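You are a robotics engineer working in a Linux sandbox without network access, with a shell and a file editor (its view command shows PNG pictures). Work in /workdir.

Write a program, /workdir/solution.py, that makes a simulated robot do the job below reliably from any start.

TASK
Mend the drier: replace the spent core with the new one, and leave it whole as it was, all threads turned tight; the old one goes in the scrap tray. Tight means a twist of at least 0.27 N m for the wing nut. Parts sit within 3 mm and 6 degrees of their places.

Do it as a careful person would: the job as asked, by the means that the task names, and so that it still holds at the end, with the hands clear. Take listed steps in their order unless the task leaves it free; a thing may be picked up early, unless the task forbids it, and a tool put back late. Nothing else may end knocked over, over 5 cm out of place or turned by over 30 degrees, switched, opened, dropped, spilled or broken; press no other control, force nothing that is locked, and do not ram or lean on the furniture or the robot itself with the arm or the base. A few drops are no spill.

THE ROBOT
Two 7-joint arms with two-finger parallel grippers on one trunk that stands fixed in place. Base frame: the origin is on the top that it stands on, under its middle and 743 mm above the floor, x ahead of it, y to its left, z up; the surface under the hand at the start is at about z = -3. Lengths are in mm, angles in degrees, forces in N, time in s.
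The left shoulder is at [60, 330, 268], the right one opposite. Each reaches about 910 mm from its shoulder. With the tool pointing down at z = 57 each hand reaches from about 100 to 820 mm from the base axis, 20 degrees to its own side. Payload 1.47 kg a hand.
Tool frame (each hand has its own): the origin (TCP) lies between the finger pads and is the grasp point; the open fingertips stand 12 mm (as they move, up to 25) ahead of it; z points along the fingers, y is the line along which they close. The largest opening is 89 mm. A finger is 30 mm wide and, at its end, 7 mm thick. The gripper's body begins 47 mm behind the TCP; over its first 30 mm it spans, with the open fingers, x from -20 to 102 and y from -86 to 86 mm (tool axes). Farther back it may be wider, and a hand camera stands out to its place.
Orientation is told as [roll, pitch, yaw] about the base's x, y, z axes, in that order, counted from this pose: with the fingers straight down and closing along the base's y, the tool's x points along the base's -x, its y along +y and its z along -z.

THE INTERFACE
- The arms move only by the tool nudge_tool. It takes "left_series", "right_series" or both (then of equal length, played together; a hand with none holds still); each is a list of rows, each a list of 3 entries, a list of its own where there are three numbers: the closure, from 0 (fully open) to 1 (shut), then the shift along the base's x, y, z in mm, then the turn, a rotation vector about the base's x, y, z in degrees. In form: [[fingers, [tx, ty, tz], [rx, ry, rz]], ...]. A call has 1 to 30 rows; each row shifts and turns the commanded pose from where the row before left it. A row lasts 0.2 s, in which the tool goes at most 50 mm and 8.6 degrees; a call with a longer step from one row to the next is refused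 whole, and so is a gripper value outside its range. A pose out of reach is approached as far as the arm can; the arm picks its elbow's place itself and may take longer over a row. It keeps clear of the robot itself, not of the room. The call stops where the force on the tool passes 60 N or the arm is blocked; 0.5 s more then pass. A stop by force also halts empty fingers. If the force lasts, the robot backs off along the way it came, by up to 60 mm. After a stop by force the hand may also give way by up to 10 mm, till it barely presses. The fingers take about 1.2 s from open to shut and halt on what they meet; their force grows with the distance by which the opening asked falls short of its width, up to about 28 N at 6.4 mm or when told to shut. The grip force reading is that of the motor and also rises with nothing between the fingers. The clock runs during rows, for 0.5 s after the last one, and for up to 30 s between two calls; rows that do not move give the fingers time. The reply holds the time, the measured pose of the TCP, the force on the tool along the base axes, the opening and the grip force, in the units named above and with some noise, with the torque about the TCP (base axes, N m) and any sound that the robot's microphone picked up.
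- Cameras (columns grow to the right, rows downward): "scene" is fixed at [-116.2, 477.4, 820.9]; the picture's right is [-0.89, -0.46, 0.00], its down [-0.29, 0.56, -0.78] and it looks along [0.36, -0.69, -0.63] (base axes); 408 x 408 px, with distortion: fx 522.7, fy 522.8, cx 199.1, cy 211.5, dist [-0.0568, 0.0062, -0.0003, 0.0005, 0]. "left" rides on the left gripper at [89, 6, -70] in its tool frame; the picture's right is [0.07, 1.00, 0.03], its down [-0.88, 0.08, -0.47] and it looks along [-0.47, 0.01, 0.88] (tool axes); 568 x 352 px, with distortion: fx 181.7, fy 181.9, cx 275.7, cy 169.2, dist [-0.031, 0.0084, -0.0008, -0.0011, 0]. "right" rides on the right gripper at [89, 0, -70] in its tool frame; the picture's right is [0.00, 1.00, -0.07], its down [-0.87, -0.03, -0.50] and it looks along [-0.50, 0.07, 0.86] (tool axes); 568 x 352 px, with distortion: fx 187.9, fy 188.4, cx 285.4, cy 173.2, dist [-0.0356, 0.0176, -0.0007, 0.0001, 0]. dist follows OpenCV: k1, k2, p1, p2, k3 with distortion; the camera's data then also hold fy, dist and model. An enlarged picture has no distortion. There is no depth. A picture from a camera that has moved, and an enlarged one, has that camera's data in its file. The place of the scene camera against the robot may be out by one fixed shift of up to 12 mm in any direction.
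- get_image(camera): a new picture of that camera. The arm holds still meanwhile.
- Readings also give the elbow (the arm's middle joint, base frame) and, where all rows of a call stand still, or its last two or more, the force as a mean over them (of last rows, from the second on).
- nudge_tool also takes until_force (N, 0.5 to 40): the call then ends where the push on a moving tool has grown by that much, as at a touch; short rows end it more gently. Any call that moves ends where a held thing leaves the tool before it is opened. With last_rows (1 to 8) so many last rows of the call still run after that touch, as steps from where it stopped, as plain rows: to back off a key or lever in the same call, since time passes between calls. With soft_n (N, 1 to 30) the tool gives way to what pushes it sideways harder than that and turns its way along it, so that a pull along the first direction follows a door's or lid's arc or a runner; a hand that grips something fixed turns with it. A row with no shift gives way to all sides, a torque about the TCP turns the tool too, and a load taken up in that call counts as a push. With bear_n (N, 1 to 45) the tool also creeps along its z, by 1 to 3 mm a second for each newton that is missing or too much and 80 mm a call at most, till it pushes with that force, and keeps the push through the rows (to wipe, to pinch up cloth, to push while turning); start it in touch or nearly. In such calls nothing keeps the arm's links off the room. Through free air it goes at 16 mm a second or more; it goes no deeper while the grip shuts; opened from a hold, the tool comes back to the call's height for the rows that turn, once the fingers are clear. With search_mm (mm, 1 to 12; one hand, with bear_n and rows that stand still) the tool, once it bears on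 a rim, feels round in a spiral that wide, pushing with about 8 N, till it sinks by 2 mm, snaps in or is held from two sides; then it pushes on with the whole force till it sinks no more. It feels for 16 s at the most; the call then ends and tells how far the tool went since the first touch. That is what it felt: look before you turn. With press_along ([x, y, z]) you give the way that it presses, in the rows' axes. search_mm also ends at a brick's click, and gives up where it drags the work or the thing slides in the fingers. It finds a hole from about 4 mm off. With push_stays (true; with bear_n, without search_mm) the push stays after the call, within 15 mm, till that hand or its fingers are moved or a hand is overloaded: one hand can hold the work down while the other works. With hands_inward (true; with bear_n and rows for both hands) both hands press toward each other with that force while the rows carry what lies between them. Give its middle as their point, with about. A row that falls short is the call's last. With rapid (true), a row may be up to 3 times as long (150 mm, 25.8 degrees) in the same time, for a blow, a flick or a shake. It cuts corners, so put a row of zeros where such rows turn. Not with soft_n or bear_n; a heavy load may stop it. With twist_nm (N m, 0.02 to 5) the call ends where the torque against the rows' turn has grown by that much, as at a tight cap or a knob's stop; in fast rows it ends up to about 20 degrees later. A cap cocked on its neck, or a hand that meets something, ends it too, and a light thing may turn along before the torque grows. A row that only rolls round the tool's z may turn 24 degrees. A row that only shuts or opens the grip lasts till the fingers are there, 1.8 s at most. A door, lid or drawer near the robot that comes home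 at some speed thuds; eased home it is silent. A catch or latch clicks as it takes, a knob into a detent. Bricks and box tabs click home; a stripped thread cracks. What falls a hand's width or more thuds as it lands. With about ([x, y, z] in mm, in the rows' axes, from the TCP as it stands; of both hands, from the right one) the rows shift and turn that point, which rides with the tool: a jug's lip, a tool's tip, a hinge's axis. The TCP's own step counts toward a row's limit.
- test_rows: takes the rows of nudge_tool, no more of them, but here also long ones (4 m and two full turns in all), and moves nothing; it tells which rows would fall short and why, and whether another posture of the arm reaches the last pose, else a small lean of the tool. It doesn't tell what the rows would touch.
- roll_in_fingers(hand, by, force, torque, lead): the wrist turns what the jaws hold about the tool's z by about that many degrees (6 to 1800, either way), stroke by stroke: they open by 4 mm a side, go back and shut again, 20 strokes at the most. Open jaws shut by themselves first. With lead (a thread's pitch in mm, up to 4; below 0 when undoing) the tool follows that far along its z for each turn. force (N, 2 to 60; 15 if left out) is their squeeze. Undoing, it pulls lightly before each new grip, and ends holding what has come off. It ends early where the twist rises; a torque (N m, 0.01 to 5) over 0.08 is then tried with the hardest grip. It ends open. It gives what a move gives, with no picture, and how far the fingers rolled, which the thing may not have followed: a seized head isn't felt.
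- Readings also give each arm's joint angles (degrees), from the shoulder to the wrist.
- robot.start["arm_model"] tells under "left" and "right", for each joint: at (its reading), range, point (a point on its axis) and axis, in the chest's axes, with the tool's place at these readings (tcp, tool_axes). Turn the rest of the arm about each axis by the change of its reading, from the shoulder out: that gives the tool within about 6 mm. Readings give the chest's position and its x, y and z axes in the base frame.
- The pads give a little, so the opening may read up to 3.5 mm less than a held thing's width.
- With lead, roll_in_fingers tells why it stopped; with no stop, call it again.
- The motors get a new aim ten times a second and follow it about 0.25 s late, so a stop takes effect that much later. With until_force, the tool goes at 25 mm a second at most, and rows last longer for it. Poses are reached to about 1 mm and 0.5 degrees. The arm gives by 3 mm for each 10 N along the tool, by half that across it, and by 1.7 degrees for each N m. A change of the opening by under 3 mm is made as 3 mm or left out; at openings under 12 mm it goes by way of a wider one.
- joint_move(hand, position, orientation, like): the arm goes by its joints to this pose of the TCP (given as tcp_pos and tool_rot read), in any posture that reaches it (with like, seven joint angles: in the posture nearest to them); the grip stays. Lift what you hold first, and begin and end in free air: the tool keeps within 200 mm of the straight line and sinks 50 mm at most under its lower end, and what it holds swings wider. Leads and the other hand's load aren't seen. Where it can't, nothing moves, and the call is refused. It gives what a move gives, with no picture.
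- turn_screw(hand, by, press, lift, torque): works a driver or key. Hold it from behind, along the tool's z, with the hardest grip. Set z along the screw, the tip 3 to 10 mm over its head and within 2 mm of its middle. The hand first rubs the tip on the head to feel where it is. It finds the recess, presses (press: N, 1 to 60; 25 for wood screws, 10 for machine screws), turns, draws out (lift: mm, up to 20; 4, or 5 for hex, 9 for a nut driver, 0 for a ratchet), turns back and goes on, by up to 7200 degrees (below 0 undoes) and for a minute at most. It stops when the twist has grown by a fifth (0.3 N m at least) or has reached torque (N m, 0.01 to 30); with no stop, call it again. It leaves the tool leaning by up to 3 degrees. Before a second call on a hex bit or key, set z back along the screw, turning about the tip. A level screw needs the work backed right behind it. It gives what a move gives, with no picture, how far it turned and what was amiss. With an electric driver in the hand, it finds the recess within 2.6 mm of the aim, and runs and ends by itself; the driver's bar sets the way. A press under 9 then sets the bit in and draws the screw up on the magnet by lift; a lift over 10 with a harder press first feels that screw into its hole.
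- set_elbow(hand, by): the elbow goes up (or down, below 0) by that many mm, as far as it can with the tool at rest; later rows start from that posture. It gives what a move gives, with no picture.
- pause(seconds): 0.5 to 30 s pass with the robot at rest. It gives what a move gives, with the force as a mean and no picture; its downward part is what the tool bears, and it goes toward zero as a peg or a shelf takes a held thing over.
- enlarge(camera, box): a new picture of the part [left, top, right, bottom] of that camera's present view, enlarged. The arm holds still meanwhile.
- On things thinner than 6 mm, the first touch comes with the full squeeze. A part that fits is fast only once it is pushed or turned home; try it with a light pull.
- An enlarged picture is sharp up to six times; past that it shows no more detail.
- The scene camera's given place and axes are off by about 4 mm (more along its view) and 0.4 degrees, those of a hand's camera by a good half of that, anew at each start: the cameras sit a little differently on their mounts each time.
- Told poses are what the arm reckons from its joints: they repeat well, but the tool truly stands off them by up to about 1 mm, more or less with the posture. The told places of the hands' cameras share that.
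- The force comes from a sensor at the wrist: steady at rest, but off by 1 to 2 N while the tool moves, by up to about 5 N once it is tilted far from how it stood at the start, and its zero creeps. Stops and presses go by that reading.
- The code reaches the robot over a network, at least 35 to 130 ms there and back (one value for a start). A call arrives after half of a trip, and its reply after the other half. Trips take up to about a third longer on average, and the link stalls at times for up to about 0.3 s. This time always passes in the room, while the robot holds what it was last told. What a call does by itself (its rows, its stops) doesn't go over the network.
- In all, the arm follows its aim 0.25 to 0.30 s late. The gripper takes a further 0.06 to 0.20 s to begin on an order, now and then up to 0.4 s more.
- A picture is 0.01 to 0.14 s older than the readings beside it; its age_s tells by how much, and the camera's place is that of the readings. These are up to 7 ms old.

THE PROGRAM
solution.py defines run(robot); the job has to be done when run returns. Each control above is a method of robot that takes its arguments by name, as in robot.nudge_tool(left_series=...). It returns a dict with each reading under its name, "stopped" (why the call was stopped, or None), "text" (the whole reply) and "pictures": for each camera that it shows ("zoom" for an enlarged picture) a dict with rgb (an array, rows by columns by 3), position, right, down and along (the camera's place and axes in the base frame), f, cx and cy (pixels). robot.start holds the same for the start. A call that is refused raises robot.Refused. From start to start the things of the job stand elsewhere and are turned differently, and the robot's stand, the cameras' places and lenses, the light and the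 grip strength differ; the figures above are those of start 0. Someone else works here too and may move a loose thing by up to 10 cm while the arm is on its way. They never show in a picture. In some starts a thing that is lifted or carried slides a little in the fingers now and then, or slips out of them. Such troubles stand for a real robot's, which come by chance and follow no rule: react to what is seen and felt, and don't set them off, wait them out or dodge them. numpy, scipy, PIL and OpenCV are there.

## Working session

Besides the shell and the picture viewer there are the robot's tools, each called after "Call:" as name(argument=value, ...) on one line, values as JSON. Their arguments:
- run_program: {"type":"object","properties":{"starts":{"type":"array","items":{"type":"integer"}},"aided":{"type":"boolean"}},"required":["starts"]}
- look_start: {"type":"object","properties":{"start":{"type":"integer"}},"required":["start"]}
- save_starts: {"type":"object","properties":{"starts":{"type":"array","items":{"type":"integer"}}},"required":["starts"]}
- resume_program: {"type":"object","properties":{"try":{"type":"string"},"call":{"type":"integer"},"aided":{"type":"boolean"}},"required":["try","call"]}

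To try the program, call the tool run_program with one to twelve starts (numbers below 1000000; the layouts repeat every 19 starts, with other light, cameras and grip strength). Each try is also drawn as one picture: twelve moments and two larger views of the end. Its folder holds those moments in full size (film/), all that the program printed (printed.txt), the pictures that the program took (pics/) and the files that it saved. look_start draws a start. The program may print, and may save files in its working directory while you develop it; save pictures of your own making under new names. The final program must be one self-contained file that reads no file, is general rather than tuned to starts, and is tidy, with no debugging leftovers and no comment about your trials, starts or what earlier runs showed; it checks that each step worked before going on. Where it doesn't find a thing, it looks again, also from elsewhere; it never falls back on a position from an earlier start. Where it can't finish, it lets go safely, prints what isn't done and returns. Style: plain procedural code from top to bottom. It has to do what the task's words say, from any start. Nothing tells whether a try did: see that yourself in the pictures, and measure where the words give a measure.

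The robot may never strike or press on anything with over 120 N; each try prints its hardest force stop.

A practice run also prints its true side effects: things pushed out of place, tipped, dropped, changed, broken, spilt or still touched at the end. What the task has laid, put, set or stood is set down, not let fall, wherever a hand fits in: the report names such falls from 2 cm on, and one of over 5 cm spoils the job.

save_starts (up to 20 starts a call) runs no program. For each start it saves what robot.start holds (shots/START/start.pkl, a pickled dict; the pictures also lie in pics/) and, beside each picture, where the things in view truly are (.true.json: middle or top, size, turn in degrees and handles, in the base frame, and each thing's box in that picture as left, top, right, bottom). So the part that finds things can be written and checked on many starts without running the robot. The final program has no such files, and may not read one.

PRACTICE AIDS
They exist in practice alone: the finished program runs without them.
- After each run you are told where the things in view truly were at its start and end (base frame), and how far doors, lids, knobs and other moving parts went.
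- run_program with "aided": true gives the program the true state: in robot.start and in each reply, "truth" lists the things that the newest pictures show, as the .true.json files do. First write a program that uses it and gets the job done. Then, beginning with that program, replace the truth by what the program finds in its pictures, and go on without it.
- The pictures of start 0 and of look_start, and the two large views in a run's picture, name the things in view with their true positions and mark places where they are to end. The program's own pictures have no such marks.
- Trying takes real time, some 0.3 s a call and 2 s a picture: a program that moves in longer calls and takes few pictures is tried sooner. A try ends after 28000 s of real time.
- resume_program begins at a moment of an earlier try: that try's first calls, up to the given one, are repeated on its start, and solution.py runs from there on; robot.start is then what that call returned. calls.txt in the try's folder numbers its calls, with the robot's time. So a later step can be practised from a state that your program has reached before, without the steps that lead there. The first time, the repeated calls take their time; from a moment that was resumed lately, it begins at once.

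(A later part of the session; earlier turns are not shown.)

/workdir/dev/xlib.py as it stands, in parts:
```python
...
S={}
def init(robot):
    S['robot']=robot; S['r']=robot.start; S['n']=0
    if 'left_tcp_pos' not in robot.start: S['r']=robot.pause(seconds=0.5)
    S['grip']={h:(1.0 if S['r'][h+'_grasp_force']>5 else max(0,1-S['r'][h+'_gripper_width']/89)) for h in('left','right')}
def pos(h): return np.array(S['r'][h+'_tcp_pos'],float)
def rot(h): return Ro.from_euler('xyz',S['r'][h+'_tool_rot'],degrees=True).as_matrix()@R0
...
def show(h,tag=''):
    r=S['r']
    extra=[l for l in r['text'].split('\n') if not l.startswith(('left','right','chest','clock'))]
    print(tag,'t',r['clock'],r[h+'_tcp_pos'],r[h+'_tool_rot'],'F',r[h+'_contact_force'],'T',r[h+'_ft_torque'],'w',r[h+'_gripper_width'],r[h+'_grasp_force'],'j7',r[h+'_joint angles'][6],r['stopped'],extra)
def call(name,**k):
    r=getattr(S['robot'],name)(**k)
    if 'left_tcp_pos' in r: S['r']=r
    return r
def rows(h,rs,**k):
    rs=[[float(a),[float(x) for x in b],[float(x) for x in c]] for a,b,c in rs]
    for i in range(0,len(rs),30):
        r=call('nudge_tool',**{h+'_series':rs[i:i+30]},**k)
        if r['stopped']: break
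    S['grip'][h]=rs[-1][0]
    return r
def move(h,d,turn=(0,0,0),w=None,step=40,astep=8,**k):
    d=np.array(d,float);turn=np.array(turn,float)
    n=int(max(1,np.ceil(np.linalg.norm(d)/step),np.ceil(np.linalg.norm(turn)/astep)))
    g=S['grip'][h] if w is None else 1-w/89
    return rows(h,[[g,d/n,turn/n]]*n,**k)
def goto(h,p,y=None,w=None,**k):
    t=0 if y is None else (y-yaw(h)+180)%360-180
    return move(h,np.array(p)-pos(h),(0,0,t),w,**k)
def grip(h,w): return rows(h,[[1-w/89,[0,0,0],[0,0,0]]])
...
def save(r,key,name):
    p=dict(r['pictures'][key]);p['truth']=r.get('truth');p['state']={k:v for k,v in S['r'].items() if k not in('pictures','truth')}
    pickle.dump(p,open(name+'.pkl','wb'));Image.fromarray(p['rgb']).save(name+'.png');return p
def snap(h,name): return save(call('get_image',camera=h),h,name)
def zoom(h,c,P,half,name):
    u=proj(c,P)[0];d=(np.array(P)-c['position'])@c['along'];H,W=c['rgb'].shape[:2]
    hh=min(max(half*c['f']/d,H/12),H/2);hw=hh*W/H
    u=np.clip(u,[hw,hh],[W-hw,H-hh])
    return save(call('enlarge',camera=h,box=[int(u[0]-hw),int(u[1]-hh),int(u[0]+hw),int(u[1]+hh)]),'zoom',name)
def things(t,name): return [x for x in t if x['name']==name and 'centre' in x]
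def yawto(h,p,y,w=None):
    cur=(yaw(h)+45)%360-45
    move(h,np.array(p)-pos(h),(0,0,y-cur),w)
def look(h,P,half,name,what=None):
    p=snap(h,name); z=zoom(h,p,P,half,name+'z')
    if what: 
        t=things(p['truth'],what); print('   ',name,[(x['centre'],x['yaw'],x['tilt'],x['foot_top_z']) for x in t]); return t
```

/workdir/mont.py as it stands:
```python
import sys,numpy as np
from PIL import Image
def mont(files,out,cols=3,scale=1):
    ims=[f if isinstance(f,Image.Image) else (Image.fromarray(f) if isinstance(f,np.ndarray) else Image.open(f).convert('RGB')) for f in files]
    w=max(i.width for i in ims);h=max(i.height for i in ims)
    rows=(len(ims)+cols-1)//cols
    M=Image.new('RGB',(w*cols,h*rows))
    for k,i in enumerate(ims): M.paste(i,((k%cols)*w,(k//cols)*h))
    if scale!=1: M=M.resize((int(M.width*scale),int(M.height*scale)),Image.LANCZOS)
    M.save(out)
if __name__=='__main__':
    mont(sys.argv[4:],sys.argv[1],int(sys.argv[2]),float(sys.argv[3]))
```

View /tmp/m.png

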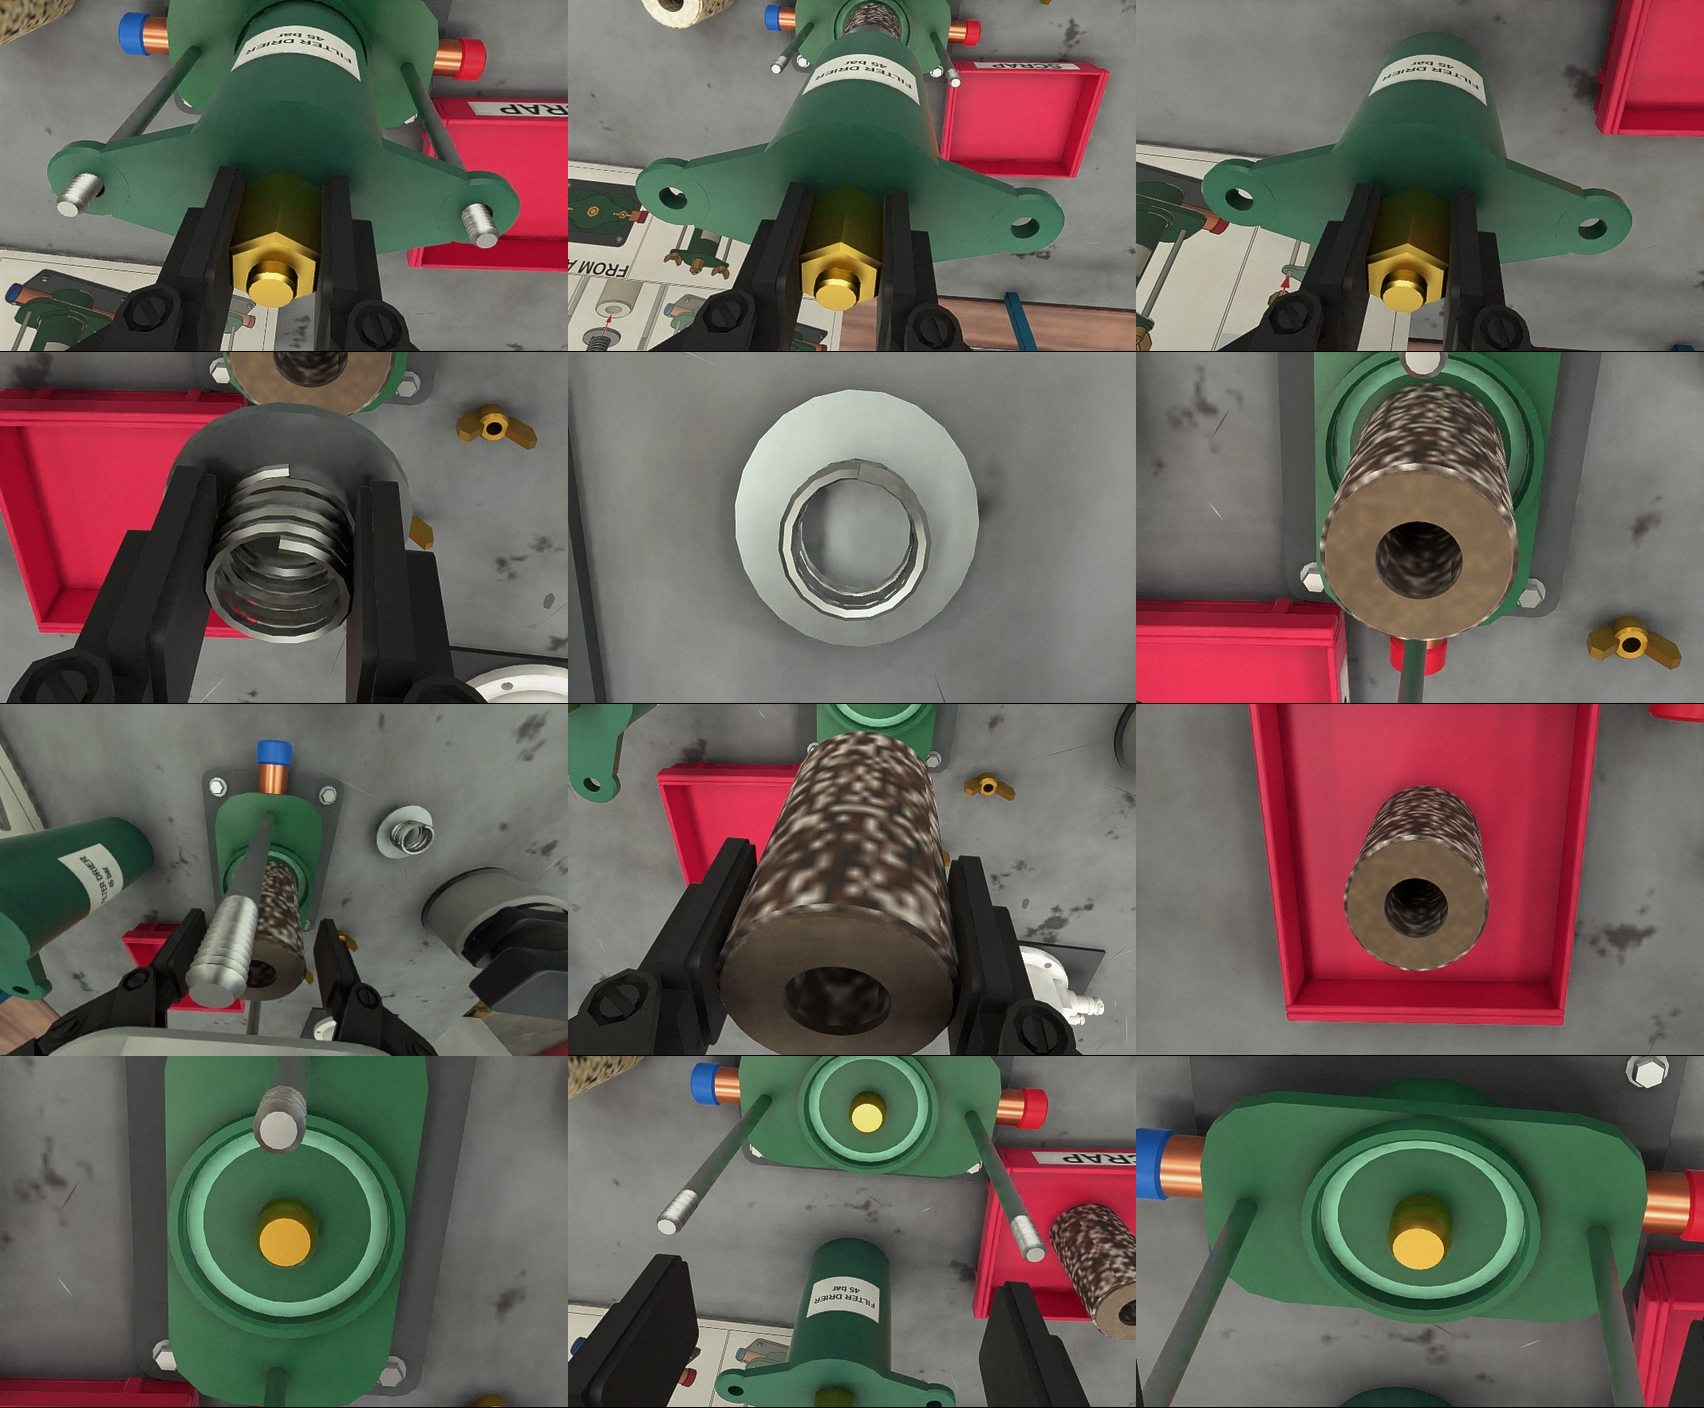

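```bash
cd /workdir; tail -2 runs/007*/calls.txt; python3 - <<'E'
s=open('dev/xlib.py').read()
s=s.replace("r['stopped'],extra)","[e[:150] for e in extra])")
open('dev/xlib.py','w').write(s)
E
cat > dev/e6.py <<'E'
def run(robot):
    init(robot); h='left'; c=np.array([255.3,-22.7]); top=187; zt=-3
    goto(h,[240,-201,83-25+22],w=72); grip(h,0); move(h,[0,0,200]); show(h,'lift'); look(h,pos(h)-[0,0,25],50,'c5','new core')
    yawto(h,[*c,pos(h)[2]],3+55); goto(h,[*c,126-3+25],step=10,until_force=5); show(h,'above'); look(h,pos(h)-[0,0,45],50,'c6','new core')
    move(h,[0,0,-35],step=2,until_force=6); show(h,'down'); grip(h,66); move(h,[0,0,110],step=20); look(h,[*c,110],50,'c7','new core')
    yawto(h,[129.5,-80,pos(h)[2]],93); goto(h,[129.5,-80,38],w=50); grip(h,0); move(h,[0,0,200]); show(h,'lift')
    yawto(h,[*c,pos(h)[2]],58); goto(h,[*c,158+15]); look(h,pos(h)-[0,0,35],40,'p5','spring plate')
    move(h,[0,0,-25],step=2,until_force=5); show(h,'down'); grip(h,45); move(h,[0,0,80],step=20); look(h,[*c,130],50,'p6','spring plate')
    yawto(h,[421,-21,pos(h)[2]],3); goto(h,[421,-21,144]); grip(h,0); move(h,[0,0,195],step=15); show(h,'lift')
    goto(h,[*c,pos(h)[2]]); goto(h,[*c,187+118]); look(h,pos(h)-[0,0,100],50,'s4','drier shell')
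    goto(h,[*c,187+20],step=5,until_force=6); show(h,'above'); look(h,pos(h)-[0,0,50],70,'s5','drier shell')
    move(h,[0,0,-30],step=2,until_force=14); show(h,'down'); grip(h,45); move(h,[0,0,60],step=20); look(h,[*c,160],60,'s6','drier shell')
    yawto(h,[190,150,pos(h)[2]],0); goto(h,[190,150,36.5],w=30); grip(h,0); move(h,[0,0,200]); show(h,'lift')
    q=[251.7,39.7]
    yawto(h,[*q,pos(h)[2]],310); goto(h,[*q,218]); show(h,'above'); look(h,pos(h)-[0,0,35],20,'n0','wing nut')
    move(h,[0,0,-20],step=1,until_force=4); show(h,'down'); look(h,pos(h)-[0,0,35],20,'n1','wing nut')
    move(h,[0,0,-1]); show(h,'press')
    for k in range(6):
        rows(h,[[1,[0,0,-1.5*20/360],[0,0,-20]]]*3,twist_nm=0.15); show(h,'turn')
    look(h,pos(h)-[0,0,35],20,'n2','wing nut')
    rows(h,[[1,[0,0,3],[0,0,0]],[1,[0,0,0],[0,0,0]],[1,[0,0,0],[0,0,0]]]); show(h,'pull'); move(h,[0,0,-2])
    o=1-52/89
    for k in range(8):
        rows(h,[[o,[0,0,0],[0,0,0]]]+[[o,[0,0,0],[0,0,24]]]*15+[[1,[0,0,0],[0,0,0]]]); show(h,'regrip')
        r=rows(h,[[1,[0,0,-1.5*20/360],[0,0,-20]]]*18,twist_nm=0.12); show(h,'turn')
        if r['stopped']: break
    look(h,pos(h)-[0,0,35],20,'n3','wing nut')
    for k in range(30):
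        rows(h,[[1,[0,0,0],[0,0,-3]],[1,[0,0,0],[0,0,0]],[1,[0,0,0],[0,0,0]]]); show(h,'tight')
        if abs(S['r'][h+'_ft_torque'][2])>0.8: break
    look(h,pos(h)-[0,0,35],20,'n4','wing nut')
    grip(h,40); move(h,[0,0,50])
E
cat dev/xlib.py dev/e6.py > solution.py
```

```text
196 312.6 s get_image
197 312.9 s enlarge
```

Call:
resume_program(try="007_start0", call=195, aided=true)

```text
start 0: the program ran to its end; ended at 470 s after 88 calls; force stops 0; side effects: none; picture: runs/008_start0/film.png
truly, at the start (base frame, mm): new core middle [240.0, -201.0, 40.0], turned 95.0 degrees; drier shell middle [255.0, -23.0, 113.0], turned -87.0 degrees; wing nut middle [252.0, 40.0, 174.0], turned -100.0 degrees; wing nut middle [259.0, -85.0, 173.0], turned -148.0 degrees; scrap tray top [348.0, 160.0, 1.0], turned -83.0 degrees; leaflet middle [592.0, -225.0, 129.0], turned -90.0 degrees; scrap tray middle [348.0, 160.0, 14.0], turned -83.0 degrees
truly, at the end (base frame, mm): new core middle [255.0, -23.0, 83.0], turned 150.0 degrees; spring plate middle [255.0, -24.0, 134.0], turned -122.0 degrees; drier shell middle [496.0, -19.0, 33.0], turned -86.0 degrees; wing nut middle [252.0, 40.0, 172.0], turned -36.0 degrees; wing nut middle [149.0, 70.0, 10.0], turned -180.0 degrees; spent core middle [348.0, 160.0, 44.0], turned -87.0 degrees; scrap tray top [348.0, 160.0, 1.0], turned -83.0 degrees; scrap tray middle [348.0, 160.0, 14.0], turned -83.0 degrees
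.5, 207.1] [0.3, -0.1, -49.7] F [3.8, -0.8, 1.0] T [0.11, 0.05, 0.03] w 5.2 26.7 j7 -175.2 []
    n2 [([252.0, 40.0, 180.0], -50.0, 0, [167.0, 193.0]), ([149.0, 70.0, 10.0], -180.0, 0, [-3.0, 23.0])]
pull t 398.9 [251.9, 39.5, 207.1] [0.3, -0.1, -49.9] F [6.0, -3.0, -4.8] T [-0.03, -0.05, 0.03] w 5.2 26.5 j7 -175.3 []
regrip t 406.1 [251.7, 39.8, 206.6] [0.5, 0.0, -49.8] F [2.0, 1.4, 0.4] T [0.06, -0.04, 0.01] w 5.2 26.4 j7 148.8 []
turn t 410.3 [251.9, 39.5, 205.2] [0.1, 0.2, -50.2] F [2.5, 1.6, 0.4] T [0.0, 0.02, 0.02] w 5.2 26.6 j7 -175.2 []
regrip t 416.3 [251.8, 39.7, 204.7] [0.2, 0.0, -49.9] F [2.1, 1.6, 0.6] T [0.0, -0.02, 0.02] w 5.2 26.6 j7 148.9 []
turn t 420.5 [251.9, 39.6, 203.4] [0.3, 0.1, -49.8] F [3.2, 1.6, 0.4] T [0.03, 0.03, 0.02] w 5.2 26.5 j7 -174.4 []
regrip t 426.3 [251.7, 40.1, 202.7] [0.1, 0.3, -49.8] F [2.0, 1.2, 0.3] T [0.05, -0.05, 0.02] w 5.2 27.6 j7 149.7 []
turn t 430.7 [251.7, 40.0, 201.1] [0.2, 0.2, -49.8] F [2.8, 1.5, 0.5] T [0.01, 0.0, 0.01] w 5.2 27.3 j7 -174.5 []
regrip t 436.9 [251.6, 40.2, 201.3] [0.1, 0.1, -49.7] F [2.4, 1.4, 0.3] T [0.03, 0.02, 0.01] w 5.2 27.5 j7 149.6 []
turn t 441.1 [251.6, 40.1, 200.0] [0.2, 0.2, -50.3] F [1.1, 0.4, 0.7] T [0.01, 0.01, 0.02] w 5.2 26.6 j7 -174.8 []
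regrip t 447.3 [251.5, 40.1, 199.8] [0.1, 0.0, -50.0] F [1.7, 1.2, 0.1] T [0.0, 0.01, 0.01] w 5.2 27.3 j7 149.8 []
turn t 451.5 [251.6, 39.9, 198.5] [0.2, 0.1, -50.1] F [1.9, 0.7, 2.9] T [0.06, 0.01, 0.02] w 5.2 26.8 j7 -175.3 []
regrip t 457.9 [251.7, 39.9, 198.2] [0.1, 0.0, -50.0] F [1.2, 1.1, 2.3] T [0.0, -0.03, 0.02] w 5.2 26.6 j7 150.3 []
turn t 462.2 [251.6, 39.8, 196.8] [0.1, 0.1, -28.6] F [0.9, -0.2, 1.3] T [0.0, 0.01, -0.07] w 5.7 27.5 j7 -154.2 ['stopped in row 18 (left hand): the torque grew by the amount asked; the commanded pose is now the measured one']
    n3 [([252.0, 40.0, 172.0], -29.0, 0, [159.0, 185.0]), ([149.0, 70.0, 10.0], -180.0, 0, [-3.0, 23.0])]
tight t 463.9 [251.7, 39.8, 196.8] [0.1, 0.1, -31.0] F [0.1, -0.2, 0.7] T [0.0, 0.02, 0.17] w 5.7 26.8 j7 -156.5 []
tight t 465.1 [251.7, 39.8, 196.8] [0.1, 0.1, -34.1] F [0.3, -0.2, 0.4] T [0.04, 0.02, 0.18] w 5.7 26.6 j7 -159.5 []
tight t 466.3 [251.7, 39.8, 196.8] [0.1, 0.1, -36.8] F [-0.1, -0.4, 0.5] T [0.03, 0.02, 0.26] w 5.7 27.4 j7 -162.0 []
tight t 467.5 [251.8, 39.8, 196.8] [0.0, 0.1, -38.7] F [-0.7, -0.7, 0.4] T [-0.04, 0.01, 0.83] w 6.5 28.0 j7 -163.8 []
    n4 [([252.0, 40.0, 172.0], -36.0, 0, [159.0, 185.0]), ([149.0, 70.0, 10.0], -180.0, 0, [-3.0, 23.0])]
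```

```bash
cd /workdir/runs/008*; cat printed.txt | cut -c1-250;  python3 ../../mont.py /tmp/m.png 3 1 c5z.png c6z.png p5z.png s4z.png s5z.png s6z.png n0z.png n1z.png n4z.png
```

```text
lift t 316.6 [240.0, -200.6, 278.6] [0.1, -0.1, 3.1] F [0.0, -0.2, -3.0] T [0.03, 0.0, -0.01] w 53.3 27.6 j7 -105.3 []
    c5 [([239.0, -201.0, 240.0], 95.0, 0, [197.0, 283.0])]
above t 324.9 [255.7, -22.3, 148.7] [0.0, 0.0, 57.8] F [0.2, 0.1, -3.0] T [-0.01, 0.04, 0.0] w 53.3 27.3 j7 -61.0 []
    c6 [([255.0, -23.0, 110.0], 150.0, 0, [67.0, 153.0])]
down t 329.4 [255.7, -23.3, 121.5] [0.0, 0.0, 57.8] F [-0.1, -0.2, -2.3] T [-0.01, 0.0, 0.01] w 53.3 28.6 j7 -61.2 ["stopped in row 17 (left hand): the force on the tool changed by as much as was asked; the commanded pose now lies on the row's line, 
    c7 [([255.0, -23.0, 83.0], 150.0, 0, [40.0, 126.0])]
lift t 339.2 [130.3, -79.6, 238.6] [0.3, -0.1, 93.2] F [-0.2, 0.2, -1.5] T [-0.02, -0.03, 0.0] w 28.1 27.5 j7 -9.2 []
    p5 [([255.0, -23.0, 149.0], -122.0, 0, [131.0, 166.0])]
down t 344.9 [255.6, -23.8, 159.6] [0.1, -0.2, 58.0] F [-0.1, 0.0, -1.1] T [0.01, -0.01, 0.0] w 28.1 27.9 j7 -60.9 ["stopped in row 10 (left hand): the force on the tool changed by as much as was asked; the commanded pose now lies on the row's line, 
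    p6 [([255.0, -24.0, 134.0], -122.0, 0, [117.0, 151.0])]
lift t 354.1 [420.2, -20.8, 209.7] [0.2, 0.1, 2.9] F [-0.2, -0.4, -0.2] T [0.06, -0.03, 0.0] w 0.0 22.7 j7 -133.5 ['stopped in row 5 (left hand): the held thing left the tool; the commanded pose is now the measured one']
    s4 [([496.0, -19.0, 33.0], -86.0, 89, [-5.0, 71.0])]
above t 362.0 [255.3, -23.0, 206.7] [0.2, 0.1, 2.8] F [-0.4, 0.1, 0.6] T [-0.01, -0.05, 0.0] w 0.0 22.7 j7 -116.9 []
    s5 [([496.0, -19.0, 33.0], -86.0, 89, [-5.0, 71.0])]
down t 366.2 [255.6, -23.5, 176.6] [0.2, 0.1, 2.8] F [-0.1, 0.1, 0.9] T [-0.02, -0.02, 0.0] w 0.0 23.0 j7 -116.8 []
    s6 [([496.0, -19.0, 33.0], -86.0, 89, [-5.0, 71.0])]
lift t 375.5 [190.4, 150.0, 237.3] [0.3, 0.1, -0.1] F [-0.1, -0.1, -0.2] T [0.02, -0.01, 0.0] w 5.2 27.2 j7 -124.0 []
above t 385.4 [251.2, 39.9, 217.5] [0.1, 0.0, -50.1] F [-0.3, 0.1, -0.1] T [-0.01, -0.04, 0.0] w 5.2 27.2 j7 142.1 []
    n0 [([251.0, 40.0, 190.0], -50.0, 1, [177.0, 203.0]), ([149.0, 70.0, 10.0], -180.0, 0, [-3.0, 23.0])]
down t 388.6 [252.1, 39.6, 208.3] [0.2, 0.0, -50.1] F [0.3, -0.1, 0.5] T [0.04, -0.03, 0.0] w 5.7 26.8 j7 141.9 ["stopped in row 11 (left hand): the force on the tool changed by as much as was asked; the commanded pose now lies on the row's line, as 
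    n1 [([252.0, 40.0, 181.0], -50.0, 0, [168.0, 194.0]), ([149.0, 70.0, 10.0], -180.0, 0, [-3.0, 23.0])]
press t 389.8 [252.1, 39.6, 208.3] [0.2, 0.0, -50.1] F [2.9, -0.2, 2.4] T [0.01, -0.07, -0.01] w 5.2 27.0 j7 142.0 []
turn t 391.0 [251.8, 39.6, 208.1] [0.5, 0.1, -110.0] F [1.7, 1.3, 2.3] T [0.03, -0.06, 0.01] w 5.2 26.9 j7 89.6 []
turn t 392.2 [251.9, 39.7, 207.9] [0.2, 0.2, -170.0] F [1.2, 1.5, 3.8] T [0.05, -0.02, 0.02] w 5.2 26.9 j7 38.3 []
turn t 393.4 [251.9, 40.0, 207.8] [0.0, 0.3, 130.2] F [2.4, 1.8, 2.7] T [0.08, -0.16, 0.03] w 5.2 26.9 j7 -13.6 []
turn t 394.6 [252.2, 39.9, 207.5] [0.1, 0.1, 70.1] F [2.8, 2.2, 2.4] T [-0.04, -0.22, 0.02] w 5.2 27.5 j7 -66.9 []
turn t 395.9 [252.2, 39.8, 207.3] [-0.1, 0.0, 10.3] F [3.5, -0.2, 1.3] T [0.01, -0.08, 0.0] w 5.2 26.8 j7 -122.2 []
turn t 397.2 [251.9, 39.5, 207.1] [0.3, -0.1, -49.7] F [3.8, -0.8, 1.0] T [0.11, 0.05, 0.03] w 5.2 26.7 j7 -175.2 []
    n2 [([252.0, 40.0, 180.0], -50.0, 0, [167.0, 193.0]), ([149.0, 70.0, 10.0], -180.0, 0, [-3.0, 23.0])]
pull t 398.9 [251.9, 39.5, 207.1] [0.3, -0.1, -49.9] F [6.0, -3.0, -4.8] T [-0.03, -0.05, 0.03] w 5.2 26.5 j7 -175.3 []
regrip t 406.1 [251.7, 39.8, 206.6] [0.5, 0.0, -49.8] F [2.0, 1.4, 0.4] T [0.06, -0.04, 0.01] w 5.2 26.4 j7 148.8 []
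turn t 410.3 [251.9, 39.5, 205.2] [0.1, 0.2, -50.2] F [2.5, 1.6, 0.4] T [0.0, 0.02, 0.02] w 5.2 26.6 j7 -175.2 []
regrip t 416.3 [251.8, 39.7, 204.7] [0.2, 0.0, -49.9] F [2.1, 1.6, 0.6] T [0.0, -0.02, 0.02] w 5.2 26.6 j7 148.9 []
turn t 420.5 [251.9, 39.6, 203.4] [0.3, 0.1, -49.8] F [3.2, 1.6, 0.4] T [0.03, 0.03, 0.02] w 5.2 26.5 j7 -174.4 []
regrip t 426.3 [251.7, 40.1, 202.7] [0.1, 0.3, -49.8] F [2.0, 1.2, 0.3] T [0.05, -0.05, 0.02] w 5.2 27.6 j7 149.7 []
turn t 430.7 [251.7, 40.0, 201.1] [0.2, 0.2, -49.8] F [2.8, 1.5, 0.5] T [0.01, 0.0, 0.01] w 5.2 27.3 j7 -174.5 []
regrip t 436.9 [251.6, 40.2, 201.3] [0.1, 0.1, -49.7] F [2.4, 1.4, 0.3] T [0.03, 0.02, 0.01] w 5.2 27.5 j7 149.6 []
turn t 441.1 [251.6, 40.1, 200.0] [0.2, 0.2, -50.3] F [1.1, 0.4, 0.7] T [0.01, 0.01, 0.02] w 5.2 26.6 j7 -174.8 []
regrip t 447.3 [251.5, 40.1, 199.8] [0.1, 0.0, -50.0] F [1.7, 1.2, 0.1] T [0.0, 0.01, 0.01] w 5.2 27.3 j7 149.8 []
turn t 451.5 [251.6, 39.9, 198.5] [0.2, 0.1, -50.1] F [1.9, 0.7, 2.9] T [0.06, 0.01, 0.02] w 5.2 26.8 j7 -175.3 []
regrip t 457.9 [251.7, 39.9, 198.2] [0.1, 0.0, -50.0] F [1.2, 1.1, 2.3] T [0.0, -0.03, 0.02] w 5.2 26.6 j7 150.3 []
turn t 462.2 [251.6, 39.8, 196.8] [0.1, 0.1, -28.6] F [0.9, -0.2, 1.3] T [0.0, 0.01, -0.07] w 5.7 27.5 j7 -154.2 ['stopped in row 18 (left hand): the torque grew by the amount asked; the commanded pose is now the measured one']
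    n3 [([252.0, 40.0, 172.0], -29.0, 0, [159.0, 185.0]), ([149.0, 70.0, 10.0], -180.0, 0, [-3.0, 23.0])]
tight t 463.9 [251.7, 39.8, 196.8] [0.1, 0.1, -31.0] F [0.1, -0.2, 0.7] T [0.0, 0.02, 0.17] w 5.7 26.8 j7 -156.5 []
tight t 465.1 [251.7, 39.8, 196.8] [0.1, 0.1, -34.1] F [0.3, -0.2, 0.4] T [0.04, 0.02, 0.18] w 5.7 26.6 j7 -159.5 []
tight t 466.3 [251.7, 39.8, 196.8] [0.1, 0.1, -36.8] F [-0.1, -0.4, 0.5] T [0.03, 0.02, 0.26] w 5.7 27.4 j7 -162.0 []
tight t 467.5 [251.8, 39.8, 196.8] [0.0, 0.1, -38.7] F [-0.7, -0.7, 0.4] T [-0.04, 0.01, 0.83] w 6.5 28.0 j7 -163.8 []
    n4 [([252.0, 40.0, 172.0], -36.0, 0, [159.0, 185.0]), ([149.0, 70.0, 10.0], -180.0, 0, [-3.0, 23.0])]
```

View /tmp/m.png

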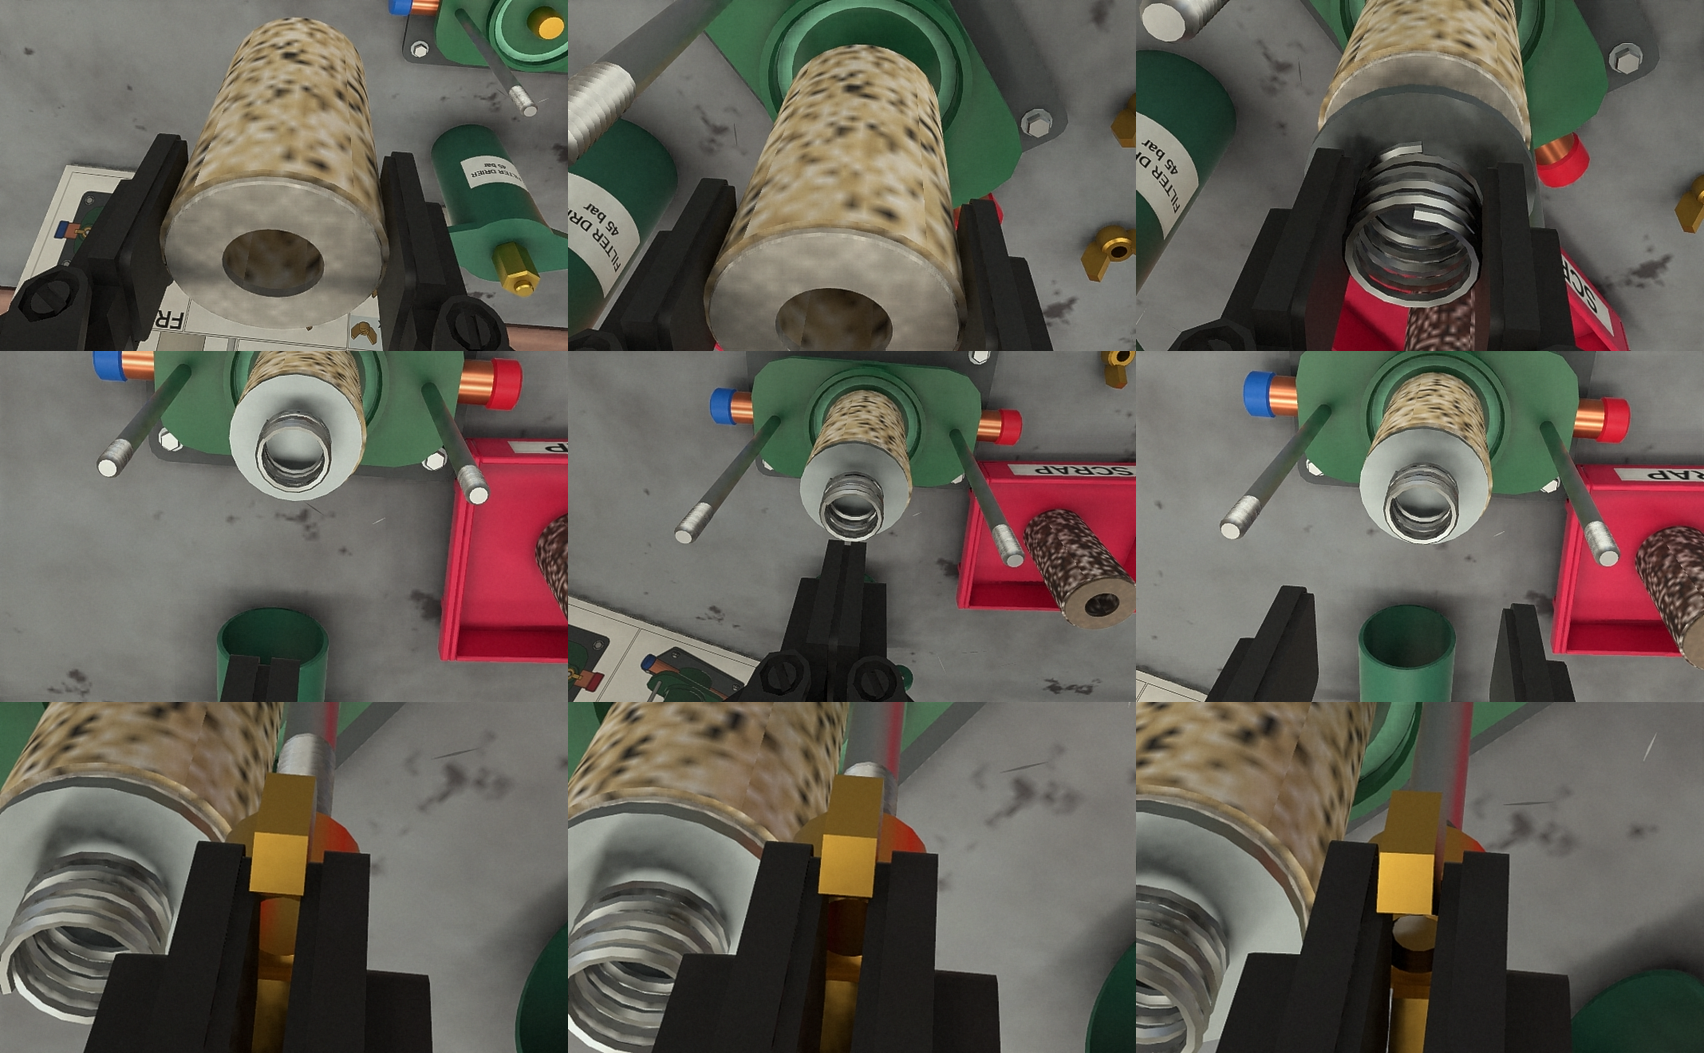

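Call:
save_starts(starts=[19,38,57,76,20,39,58,29,48,67,86,34,53,22,41,1000,1001,1002,1003,1004])

```text
shots/19: start.pkl, pics/000_scene.true.json, pics/000_right.true.json, pics/000_left.true.json
shots/38: start.pkl, pics/000_scene.true.json, pics/000_right.true.json, pics/000_left.true.json
shots/57: start.pkl, pics/000_scene.true.json, pics/000_right.true.json, pics/000_left.true.json
shots/76: start.pkl, pics/000_scene.true.json, pics/000_right.true.json, pics/000_left.true.json
shots/20: start.pkl, pics/000_scene.true.json, pics/000_right.true.json, pics/000_left.true.json
shots/39: start.pkl, pics/000_scene.true.json, pics/000_right.true.json, pics/000_left.true.json
shots/58: start.pkl, pics/000_scene.true.json, pics/000_right.true.json, pics/000_left.true.json
shots/29: start.pkl, pics/000_scene.true.json, pics/000_right.true.json, pics/000_left.true.json
shots/48: start.pkl, pics/000_scene.true.json, pics/000_right.true.json, pics/000_left.true.json
shots/67: start.pkl, pics/000_scene.true.json, pics/000_right.true.json, pics/000_left.true.json
shots/86: start.pkl, pics/000_scene.true.json, pics/000_right.true.json, pics/000_left.true.json
shots/34: start.pkl, pics/000_scene.true.json, pics/000_right.true.json, pics/000_left.true.json
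shots/53: start.pkl, pics/000_scene.true.json, pics/000_right.true.json, pics/000_left.true.json
shots/22: start.pkl, pics/000_scene.true.json, pics/000_right.true.json, pics/000_left.true.json
shots/41: start.pkl, pics/000_scene.true.json, pics/000_right.true.json, pics/000_left.true.json
shots/1000: start.pkl, pics/000_scene.true.json, pics/000_right.true.json, pics/000_left.true.json
shots/1001: start.pkl, pics/000_scene.true.json, pics/000_right.true.json, pics/000_left.true.json
shots/1002: start.pkl, pics/000_scene.true.json, pics/000_right.true.json, pics/000_left.true.json
shots/1003: start.pkl, pics/000_scene.true.json, pics/000_right.true.json, pics/000_left.true.json
shots/1004: start.pkl, pics/000_scene.true.json, pics/000_right.true.json, pics/000_left.true.json
```

```bash
cd /workdir; cat > /tmp/a.py <<'E'
import json,pickle,numpy as np,os
for s in sorted(map(int,os.listdir('shots')),key=lambda s:(s%19,s)):
    d={}
    for c in ['scene','left','right']:
        for t in json.load(open(f'shots/{s}/pics/000_{c}.true.json'))['things']:
            if 'centre' in t: d[t['name']]=t
    st=pickle.load(open(f'shots/{s}/start.pkl','rb')); p=st['pictures']['left']
    print(s%19,s,' '.join('%s %s %d/%d/%d'%(k[:5],[int(x) for x in d[k]['centre'][:2]],d[k]['size'][0],d[k]['yaw'],d[k]['tilt']) for k in ['drier shell','new core','scrap tray','leaflet'] if k in d), p['f'],np.round(p['position']-st['left_tcp_pos']))
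E
python3 /tmp/a.py
cat > dev/kin.py <<'E'
import pickle,numpy as np
from scipy.spatial.transform import Rotation as Ro
AM=pickle.load(open('/workdir/shots/0/start.pkl','rb'))['arm_model']
def fk(h,q):
    m=AM[h];R=np.eye(3);t=np.zeros(3);pts=[]
    for a,p,ax,qq in zip(m['at'],m['point'],m['axis'],q):
        p=np.array(p);pts.append(R@p+t+[0,0,268]);r=Ro.from_rotvec(np.radians(qq-a)*np.array(ax)).as_matrix()
        t=R@(p-r@p)+t;R=R@r
    T=R@np.array(m['tool_axes']).T
    return R@np.array(m['tcp'])+t+[0,0,268],Ro.from_matrix(T@np.diag([-1.,1,-1])).as_euler('xyz',degrees=True),np.array(pts)
if __name__=='__main__':
    np.set_printoptions(precision=0,suppress=True)
    for q in ([60.5,-22.9,-21.4,107.2,-8.1,94.2,-139.9],[110,0,-150,120,0,60,-140],[110,0,-150,110,0,70,-140],[110,20,-150,120,10,77,-140],[110,-10,-140,120,-10,52,-140],[100,0,-135,120,0,60,-140]):
        p,e,pts=fk('right',q);print(q,p,e,pts[3],pts[5])
E
python3 dev/kin.py
```

```text
0 0 drier [255, -23] 151/-87/0 new c [240, -201] 53/95/0 scrap [348, 160] 159/-83/0 leafl [592, -225] 418/-90/0 181.7 [-89.   6.  70.]
0 19 drier [255, -23] 151/-87/0 new c [240, -201] 53/95/0 scrap [348, 160] 159/-83/0 186.3 [-85.  -0.  64.]
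0 38 drier [255, -23] 151/-87/0 new c [240, -201] 53/95/0 scrap [348, 160] 159/-83/0 leafl [592, -225] 418/-90/0 223.3 [-90.  -5.  67.]
0 57 drier [255, -23] 151/-87/0 new c [240, -201] 53/95/0 scrap [348, 160] 159/-83/0 189.2 [-88.   3.  68.]
0 76 drier [255, -23] 151/-87/0 new c [240, -201] 53/95/0 scrap [348, 160] 159/-83/0 leafl [592, -225] 418/-90/0 218.7 [-93.  -4.  68.]
1 1 drier [167, -75] 146/-84/0 new c [63, -168] 51/-174/0 scrap [312, 83] 140/-92/0 leafl [433, -306] 407/-80/0 213.6 [-86.   6.  69.]
1 20 drier [167, -75] 146/-84/0 new c [63, -168] 51/-174/0 scrap [312, 83] 140/-92/0 leafl [433, -306] 407/-80/0 217.4 [-93.  -3.  69.]
1 39 drier [167, -75] 146/-84/0 new c [63, -168] 51/-174/0 scrap [312, 83] 140/-92/0 leafl [433, -306] 407/-80/0 225.2 [-83.  -5.  64.]
1 58 drier [167, -75] 146/-84/0 new c [63, -168] 51/-174/0 scrap [312, 83] 140/-92/0 leafl [433, -306] 407/-80/0 229.2 [-85.   1.  70.]
2 2 drier [266, -28] 149/-97/0 new c [382, -66] 52/81/0 scrap [356, 223] 159/-102/0 207.3 [-90.  -2.  70.]
3 3 drier [347, -80] 145/-83/0 new c [333, -217] 51/-5/0 scrap [431, 183] 153/-74/0 190.0 [-93.  -4.  67.]
3 22 drier [347, -80] 145/-83/0 new c [333, -217] 51/-5/0 scrap [431, 183] 153/-74/0 212.9 [-84.   5.  65.]
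3 41 drier [347, -80] 145/-83/0 new c [333, -217] 51/-5/0 scrap [431, 183] 153/-74/0 191.9 [-87.  -2.  69.]
4 4 drier [335, -53] 145/-86/0 new c [450, 45] 51/167/0 scrap [228, 129] 154/-40/0 221.8 [-91.  -3.  65.]
5 5 drier [278, -36] 149/-86/0 new c [121, -25] 52/81/0 scrap [304, 218] 149/-71/0 leafl [534, -202] 428/-76/0 204.1 [-82.  -2.  65.]
6 6 drier [306, -5] 146/-96/0 new c [260, -168] 51/17/0 scrap [249, 299] 154/-90/0 leafl [542, -288] 412/-90/0 202.4 [-91.  -3.  65.]
7 7 drier [275, -88] 144/-90/0 new c [124, -155] 51/23/0 scrap [199, 151] 145/-137/0 leafl [506, -259] 432/-100/0 205.8 [-89.  -6.  70.]
8 8 drier [303, -58] 137/-97/0 new c [201, -180] 48/-115/0 scrap [396, 208] 156/-101/0 leafl [431, -481] 401/-115/0 227.6 [-89.   0.  67.]
9 9 drier [245, -89] 143/-89/0 new c [83, -137] 50/137/0 leafl [466, -427] 427/-100/0 207.0 [-90.  -2.  65.]
10 10 drier [152, -111] 145/-97/0 new c [46, -218] 51/-98/0 scrap [138, 148] 147/-66/0 leafl [380, -367] 402/-117/0 232.9 [-89.  -1.  66.]
10 29 drier [152, -111] 145/-97/0 new c [46, -218] 51/-98/0 leafl [380, -367] 402/-117/0 206.8 [-88.   5.  66.]
10 48 drier [152, -111] 145/-97/0 new c [46, -218] 51/-98/0 leafl [380, -367] 402/-117/0 194.6 [-92.   1.  67.]
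10 67 drier [152, -111] 145/-97/0 new c [46, -218] 51/-98/0 leafl [380, -367] 402/-117/0 224.9 [-83.  -2.  64.]
10 86 drier [152, -111] 145/-97/0 new c [46, -218] 51/-98/0 leafl [380, -367] 402/-117/0 201.0 [-84.   5.  64.]
11 11 drier [245, -95] 133/-93/0 new c [96, -220] 47/-114/0 scrap [304, 161] 161/-90/0 leafl [457, -477] 421/-93/0 226.9 [-86.   6.  65.]
12 12 drier [325, 8] 140/-86/0 new c [445, 14] 49/29/0 scrap [445, 299] 151/-63/0 leafl [534, -286] 403/-107/0 185.5 [-92.  -4.  69.]
12 1000 drier [325, 8] 140/-86/0 new c [445, 14] 49/29/0 scrap [445, 299] 151/-63/0 leafl [534, -286] 403/-107/0 197.8 [-89.   5.  65.]
13 13 drier [282, -25] 139/-94/0 new c [147, -220] 49/-79/0 236.4 [-87.   3.  66.]
13 1001 drier [282, -25] 139/-94/0 new c [147, -220] 49/-79/0 scrap [444, 176] 157/-100/0 leafl [502, -418] 438/-106/0 198.4 [-84.  -2.  64.]
14 14 drier [254, -97] 144/-92/0 new c [100, -42] 51/151/0 scrap [262, 138] 157/-106/0 leafl [420, -275] 424/-93/0 172.0 [-87.  -0.  64.]
14 1002 drier [254, -97] 144/-92/0 new c [100, -42] 51/151/0 scrap [262, 138] 157/-106/0 leafl [420, -275] 424/-93/0 186.7 [-86.  -4.  65.]
15 15 drier [333, -104] 150/-85/0 new c [253, -313] 53/-24/0 scrap [421, 125] 143/-99/0 leafl [522, -329] 391/-93/0 187.3 [-84.  -4.  66.]
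15 34 drier [333, -104] 150/-85/0 new c [253, -313] 53/-24/0 scrap [421, 125] 143/-99/0 leafl [522, -329] 391/-93/0 227.6 [-92.   2.  65.]
15 53 drier [333, -104] 150/-85/0 new c [253, -313] 53/-24/0 scrap [421, 125] 143/-99/0 leafl [522, -329] 391/-93/0 191.7 [-88.  -1.  65.]
15 1003 drier [333, -104] 150/-85/0 new c [253, -313] 53/-24/0 scrap [421, 125] 143/-99/0 leafl [522, -329] 391/-93/0 261.8 [-89.   0.  63.]
16 16 drier [275, -93] 148/-91/0 new c [259, -305] 52/-72/0 scrap [334, 187] 162/-94/0 leafl [533, -299] 435/-97/0 269.6 [-90.  -4.  63.]
16 1004 drier [275, -93] 148/-91/0 new c [259, -305] 52/-72/0 scrap [334, 187] 162/-95/0 leafl [533, -299] 435/-97/0 208.8 [-84.   4.  67.]
17 17 drier [216, -118] 146/-85/0 new c [393, -138] 51/68/0 scrap [367, 108] 148/-59/0 221.3 [-93.   2.  69.]
18 18 drier [305, -125] 144/-94/0 new c [458, -107] 51/72/0 scrap [223, 170] 162/-104/0 leafl [463, -528] 447/-108/0 218.1 [-88.   2.  69.]
[60.5, -22.9, -21.4, 107.2, -8.1, 94.2, -139.9] [ 365. -143.  412.] [ 0.  0. -0.] [  43. -399.  557.] [ 307. -192.  659.]
[110, 0, -150, 120, 0, 60, -140] [ 415. -628.  210.] [ -0.   0. -80.] [ 100. -364.  561.] [ 357. -579.  457.]
[110, 0, -150, 110, 0, 70, -140] [ 425. -636.  270.] [ -0.   0. -80.] [ 100. -364.  561.] [ 367. -588.  517.]
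[110, 20, -150, 120, 10, 77, -140] [ 385. -554.  314.] [  0.  -1. -84.] [  65. -267.  559.] [ 328. -500.  560.]
[110, -10, -140, 120, -10, 52, -140] [ 474. -589.  156.] [ -1.  -1. -64.] [ 123. -404.  550.] [ 406. -550.  402.]
[100, 0, -135, 120, 0, 60, -140] [ 440. -596.  210.] [ -0.   0. -75.] [ 103. -360.  561.] [ 378. -552.  457.]
```

```bash
cd /workdir; python3 - <<'E'
import sys; sys.path.insert(0,'dev')
from kin import *
np.set_printoptions(precision=1,suppress=True)
for q in ([110,-10,-160,85,-3,85,-90],[120,-10,-165,85,-3,85,-90],[120,0,-165,85,0,95,-90],[120,-15,-165,80,-4,85,-90]):
    p,e,pts=fk('right',q);print(q,p,e,pts[3],pts[5])
E
cat > dev/e7.py <<'E'
def spin(h,by,w=None):
    n=int(np.ceil(abs(by)/23)); g=S['grip'][h] if w is None else 1-w/89
    rows(h,[[g,[0,0,0],[0,0,by/n]]]*n)
def run(robot):
    init(robot); T=robot.start['truth']; sh=things(T,'drier shell')[0]; c=np.array(sh['centre']); top=sh['foot_top_z'][1]
    h='left'
    move('right',[0,0,470-pos('right')[2]])
    try:
        call('joint_move',hand='right',position=[440,-715,420],orientation=[0,0,-45],like=[120,-10,-165,85,-3,85,-90]); print(S['r']['right_joint angles'],S['r']['clock'])
    except robot.Refused as e: print(e)
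    yawto(h,[280,-40,400],0)
    for y in range(4):
        if y: spin(h,90)
        snap(h,'sv%d'%y)
    goto(h,[c[0],c[1],top+60])
    for y in range(4):
        if y: spin(h,-90,w=[89,60,30,10][y])
        p=snap(h,'v%d'%y); zoom(h,p,[c[0],c[1],top-20],55 if y%2 else 80,'z%d'%y); zoom(h,p,pos(h)+rot(h)@[10,0,5],[42,35,28,20][y],'f%d'%y)
    r=call('get_image',camera='scene'); save(r,'scene','scene')
    for n in things(T,'wing nut'):
        q=np.array(n['centre'])+[0,0,26]
        r=robot.test_rows(left_series=[[0.5,list(q-pos(h)),[0,0,0]]]+[[0.5,[0,0,0],[0,0,-20]]]*4+[[0.5,[0,0,0],[0,0,20]]]*23)
        print(r['text'],[k for k in r])
    n=things(T,'new core')[0]; q=np.array(n['centre'])+[0,0,40]
    r=robot.test_rows(left_series=[[0.2,list(q-pos(h)+[0,0,200]),[0,0,0]],[0.2,[0,0,-200],[0,0,0]]]+[[0.2,[0,0,0],[0,0,-20]]]*3+[[0.2,[0,0,0],[0,0,20]]]*22)
    print(r['text'])
E
cat dev/xlib.py dev/e7.py > solution.py
```

```text
[110, -10, -160, 85, -3, 85, -90] [ 382.3 -745.6  352.8] [   0.6    0.4 -140. ] [ 110.8 -417.4  548. ] [ 330.6 -686.5  598.7]
[120, -10, -165, 85, -3, 85, -90] [ 418.9 -714.8  350.7] [   0.3   -0.4 -135. ] [ 122.1 -410.6  547.7] [ 365.5 -658.9  597. ]
[120, 0, -165, 85, 0, 95, -90] [ 387.2 -657.4  421.2] [  -0.   -0. -135.] [  97.1 -367.2  561. ] [ 333.6 -603.6  668. ]
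[120, -15, -165, 80, -4, 85, -90] [ 429.9 -737.3  341.9] [   0.5   -0.1 -135.2] [ 134.1 -431.4  537.9] [ 375.4 -681.5  588. ]
```

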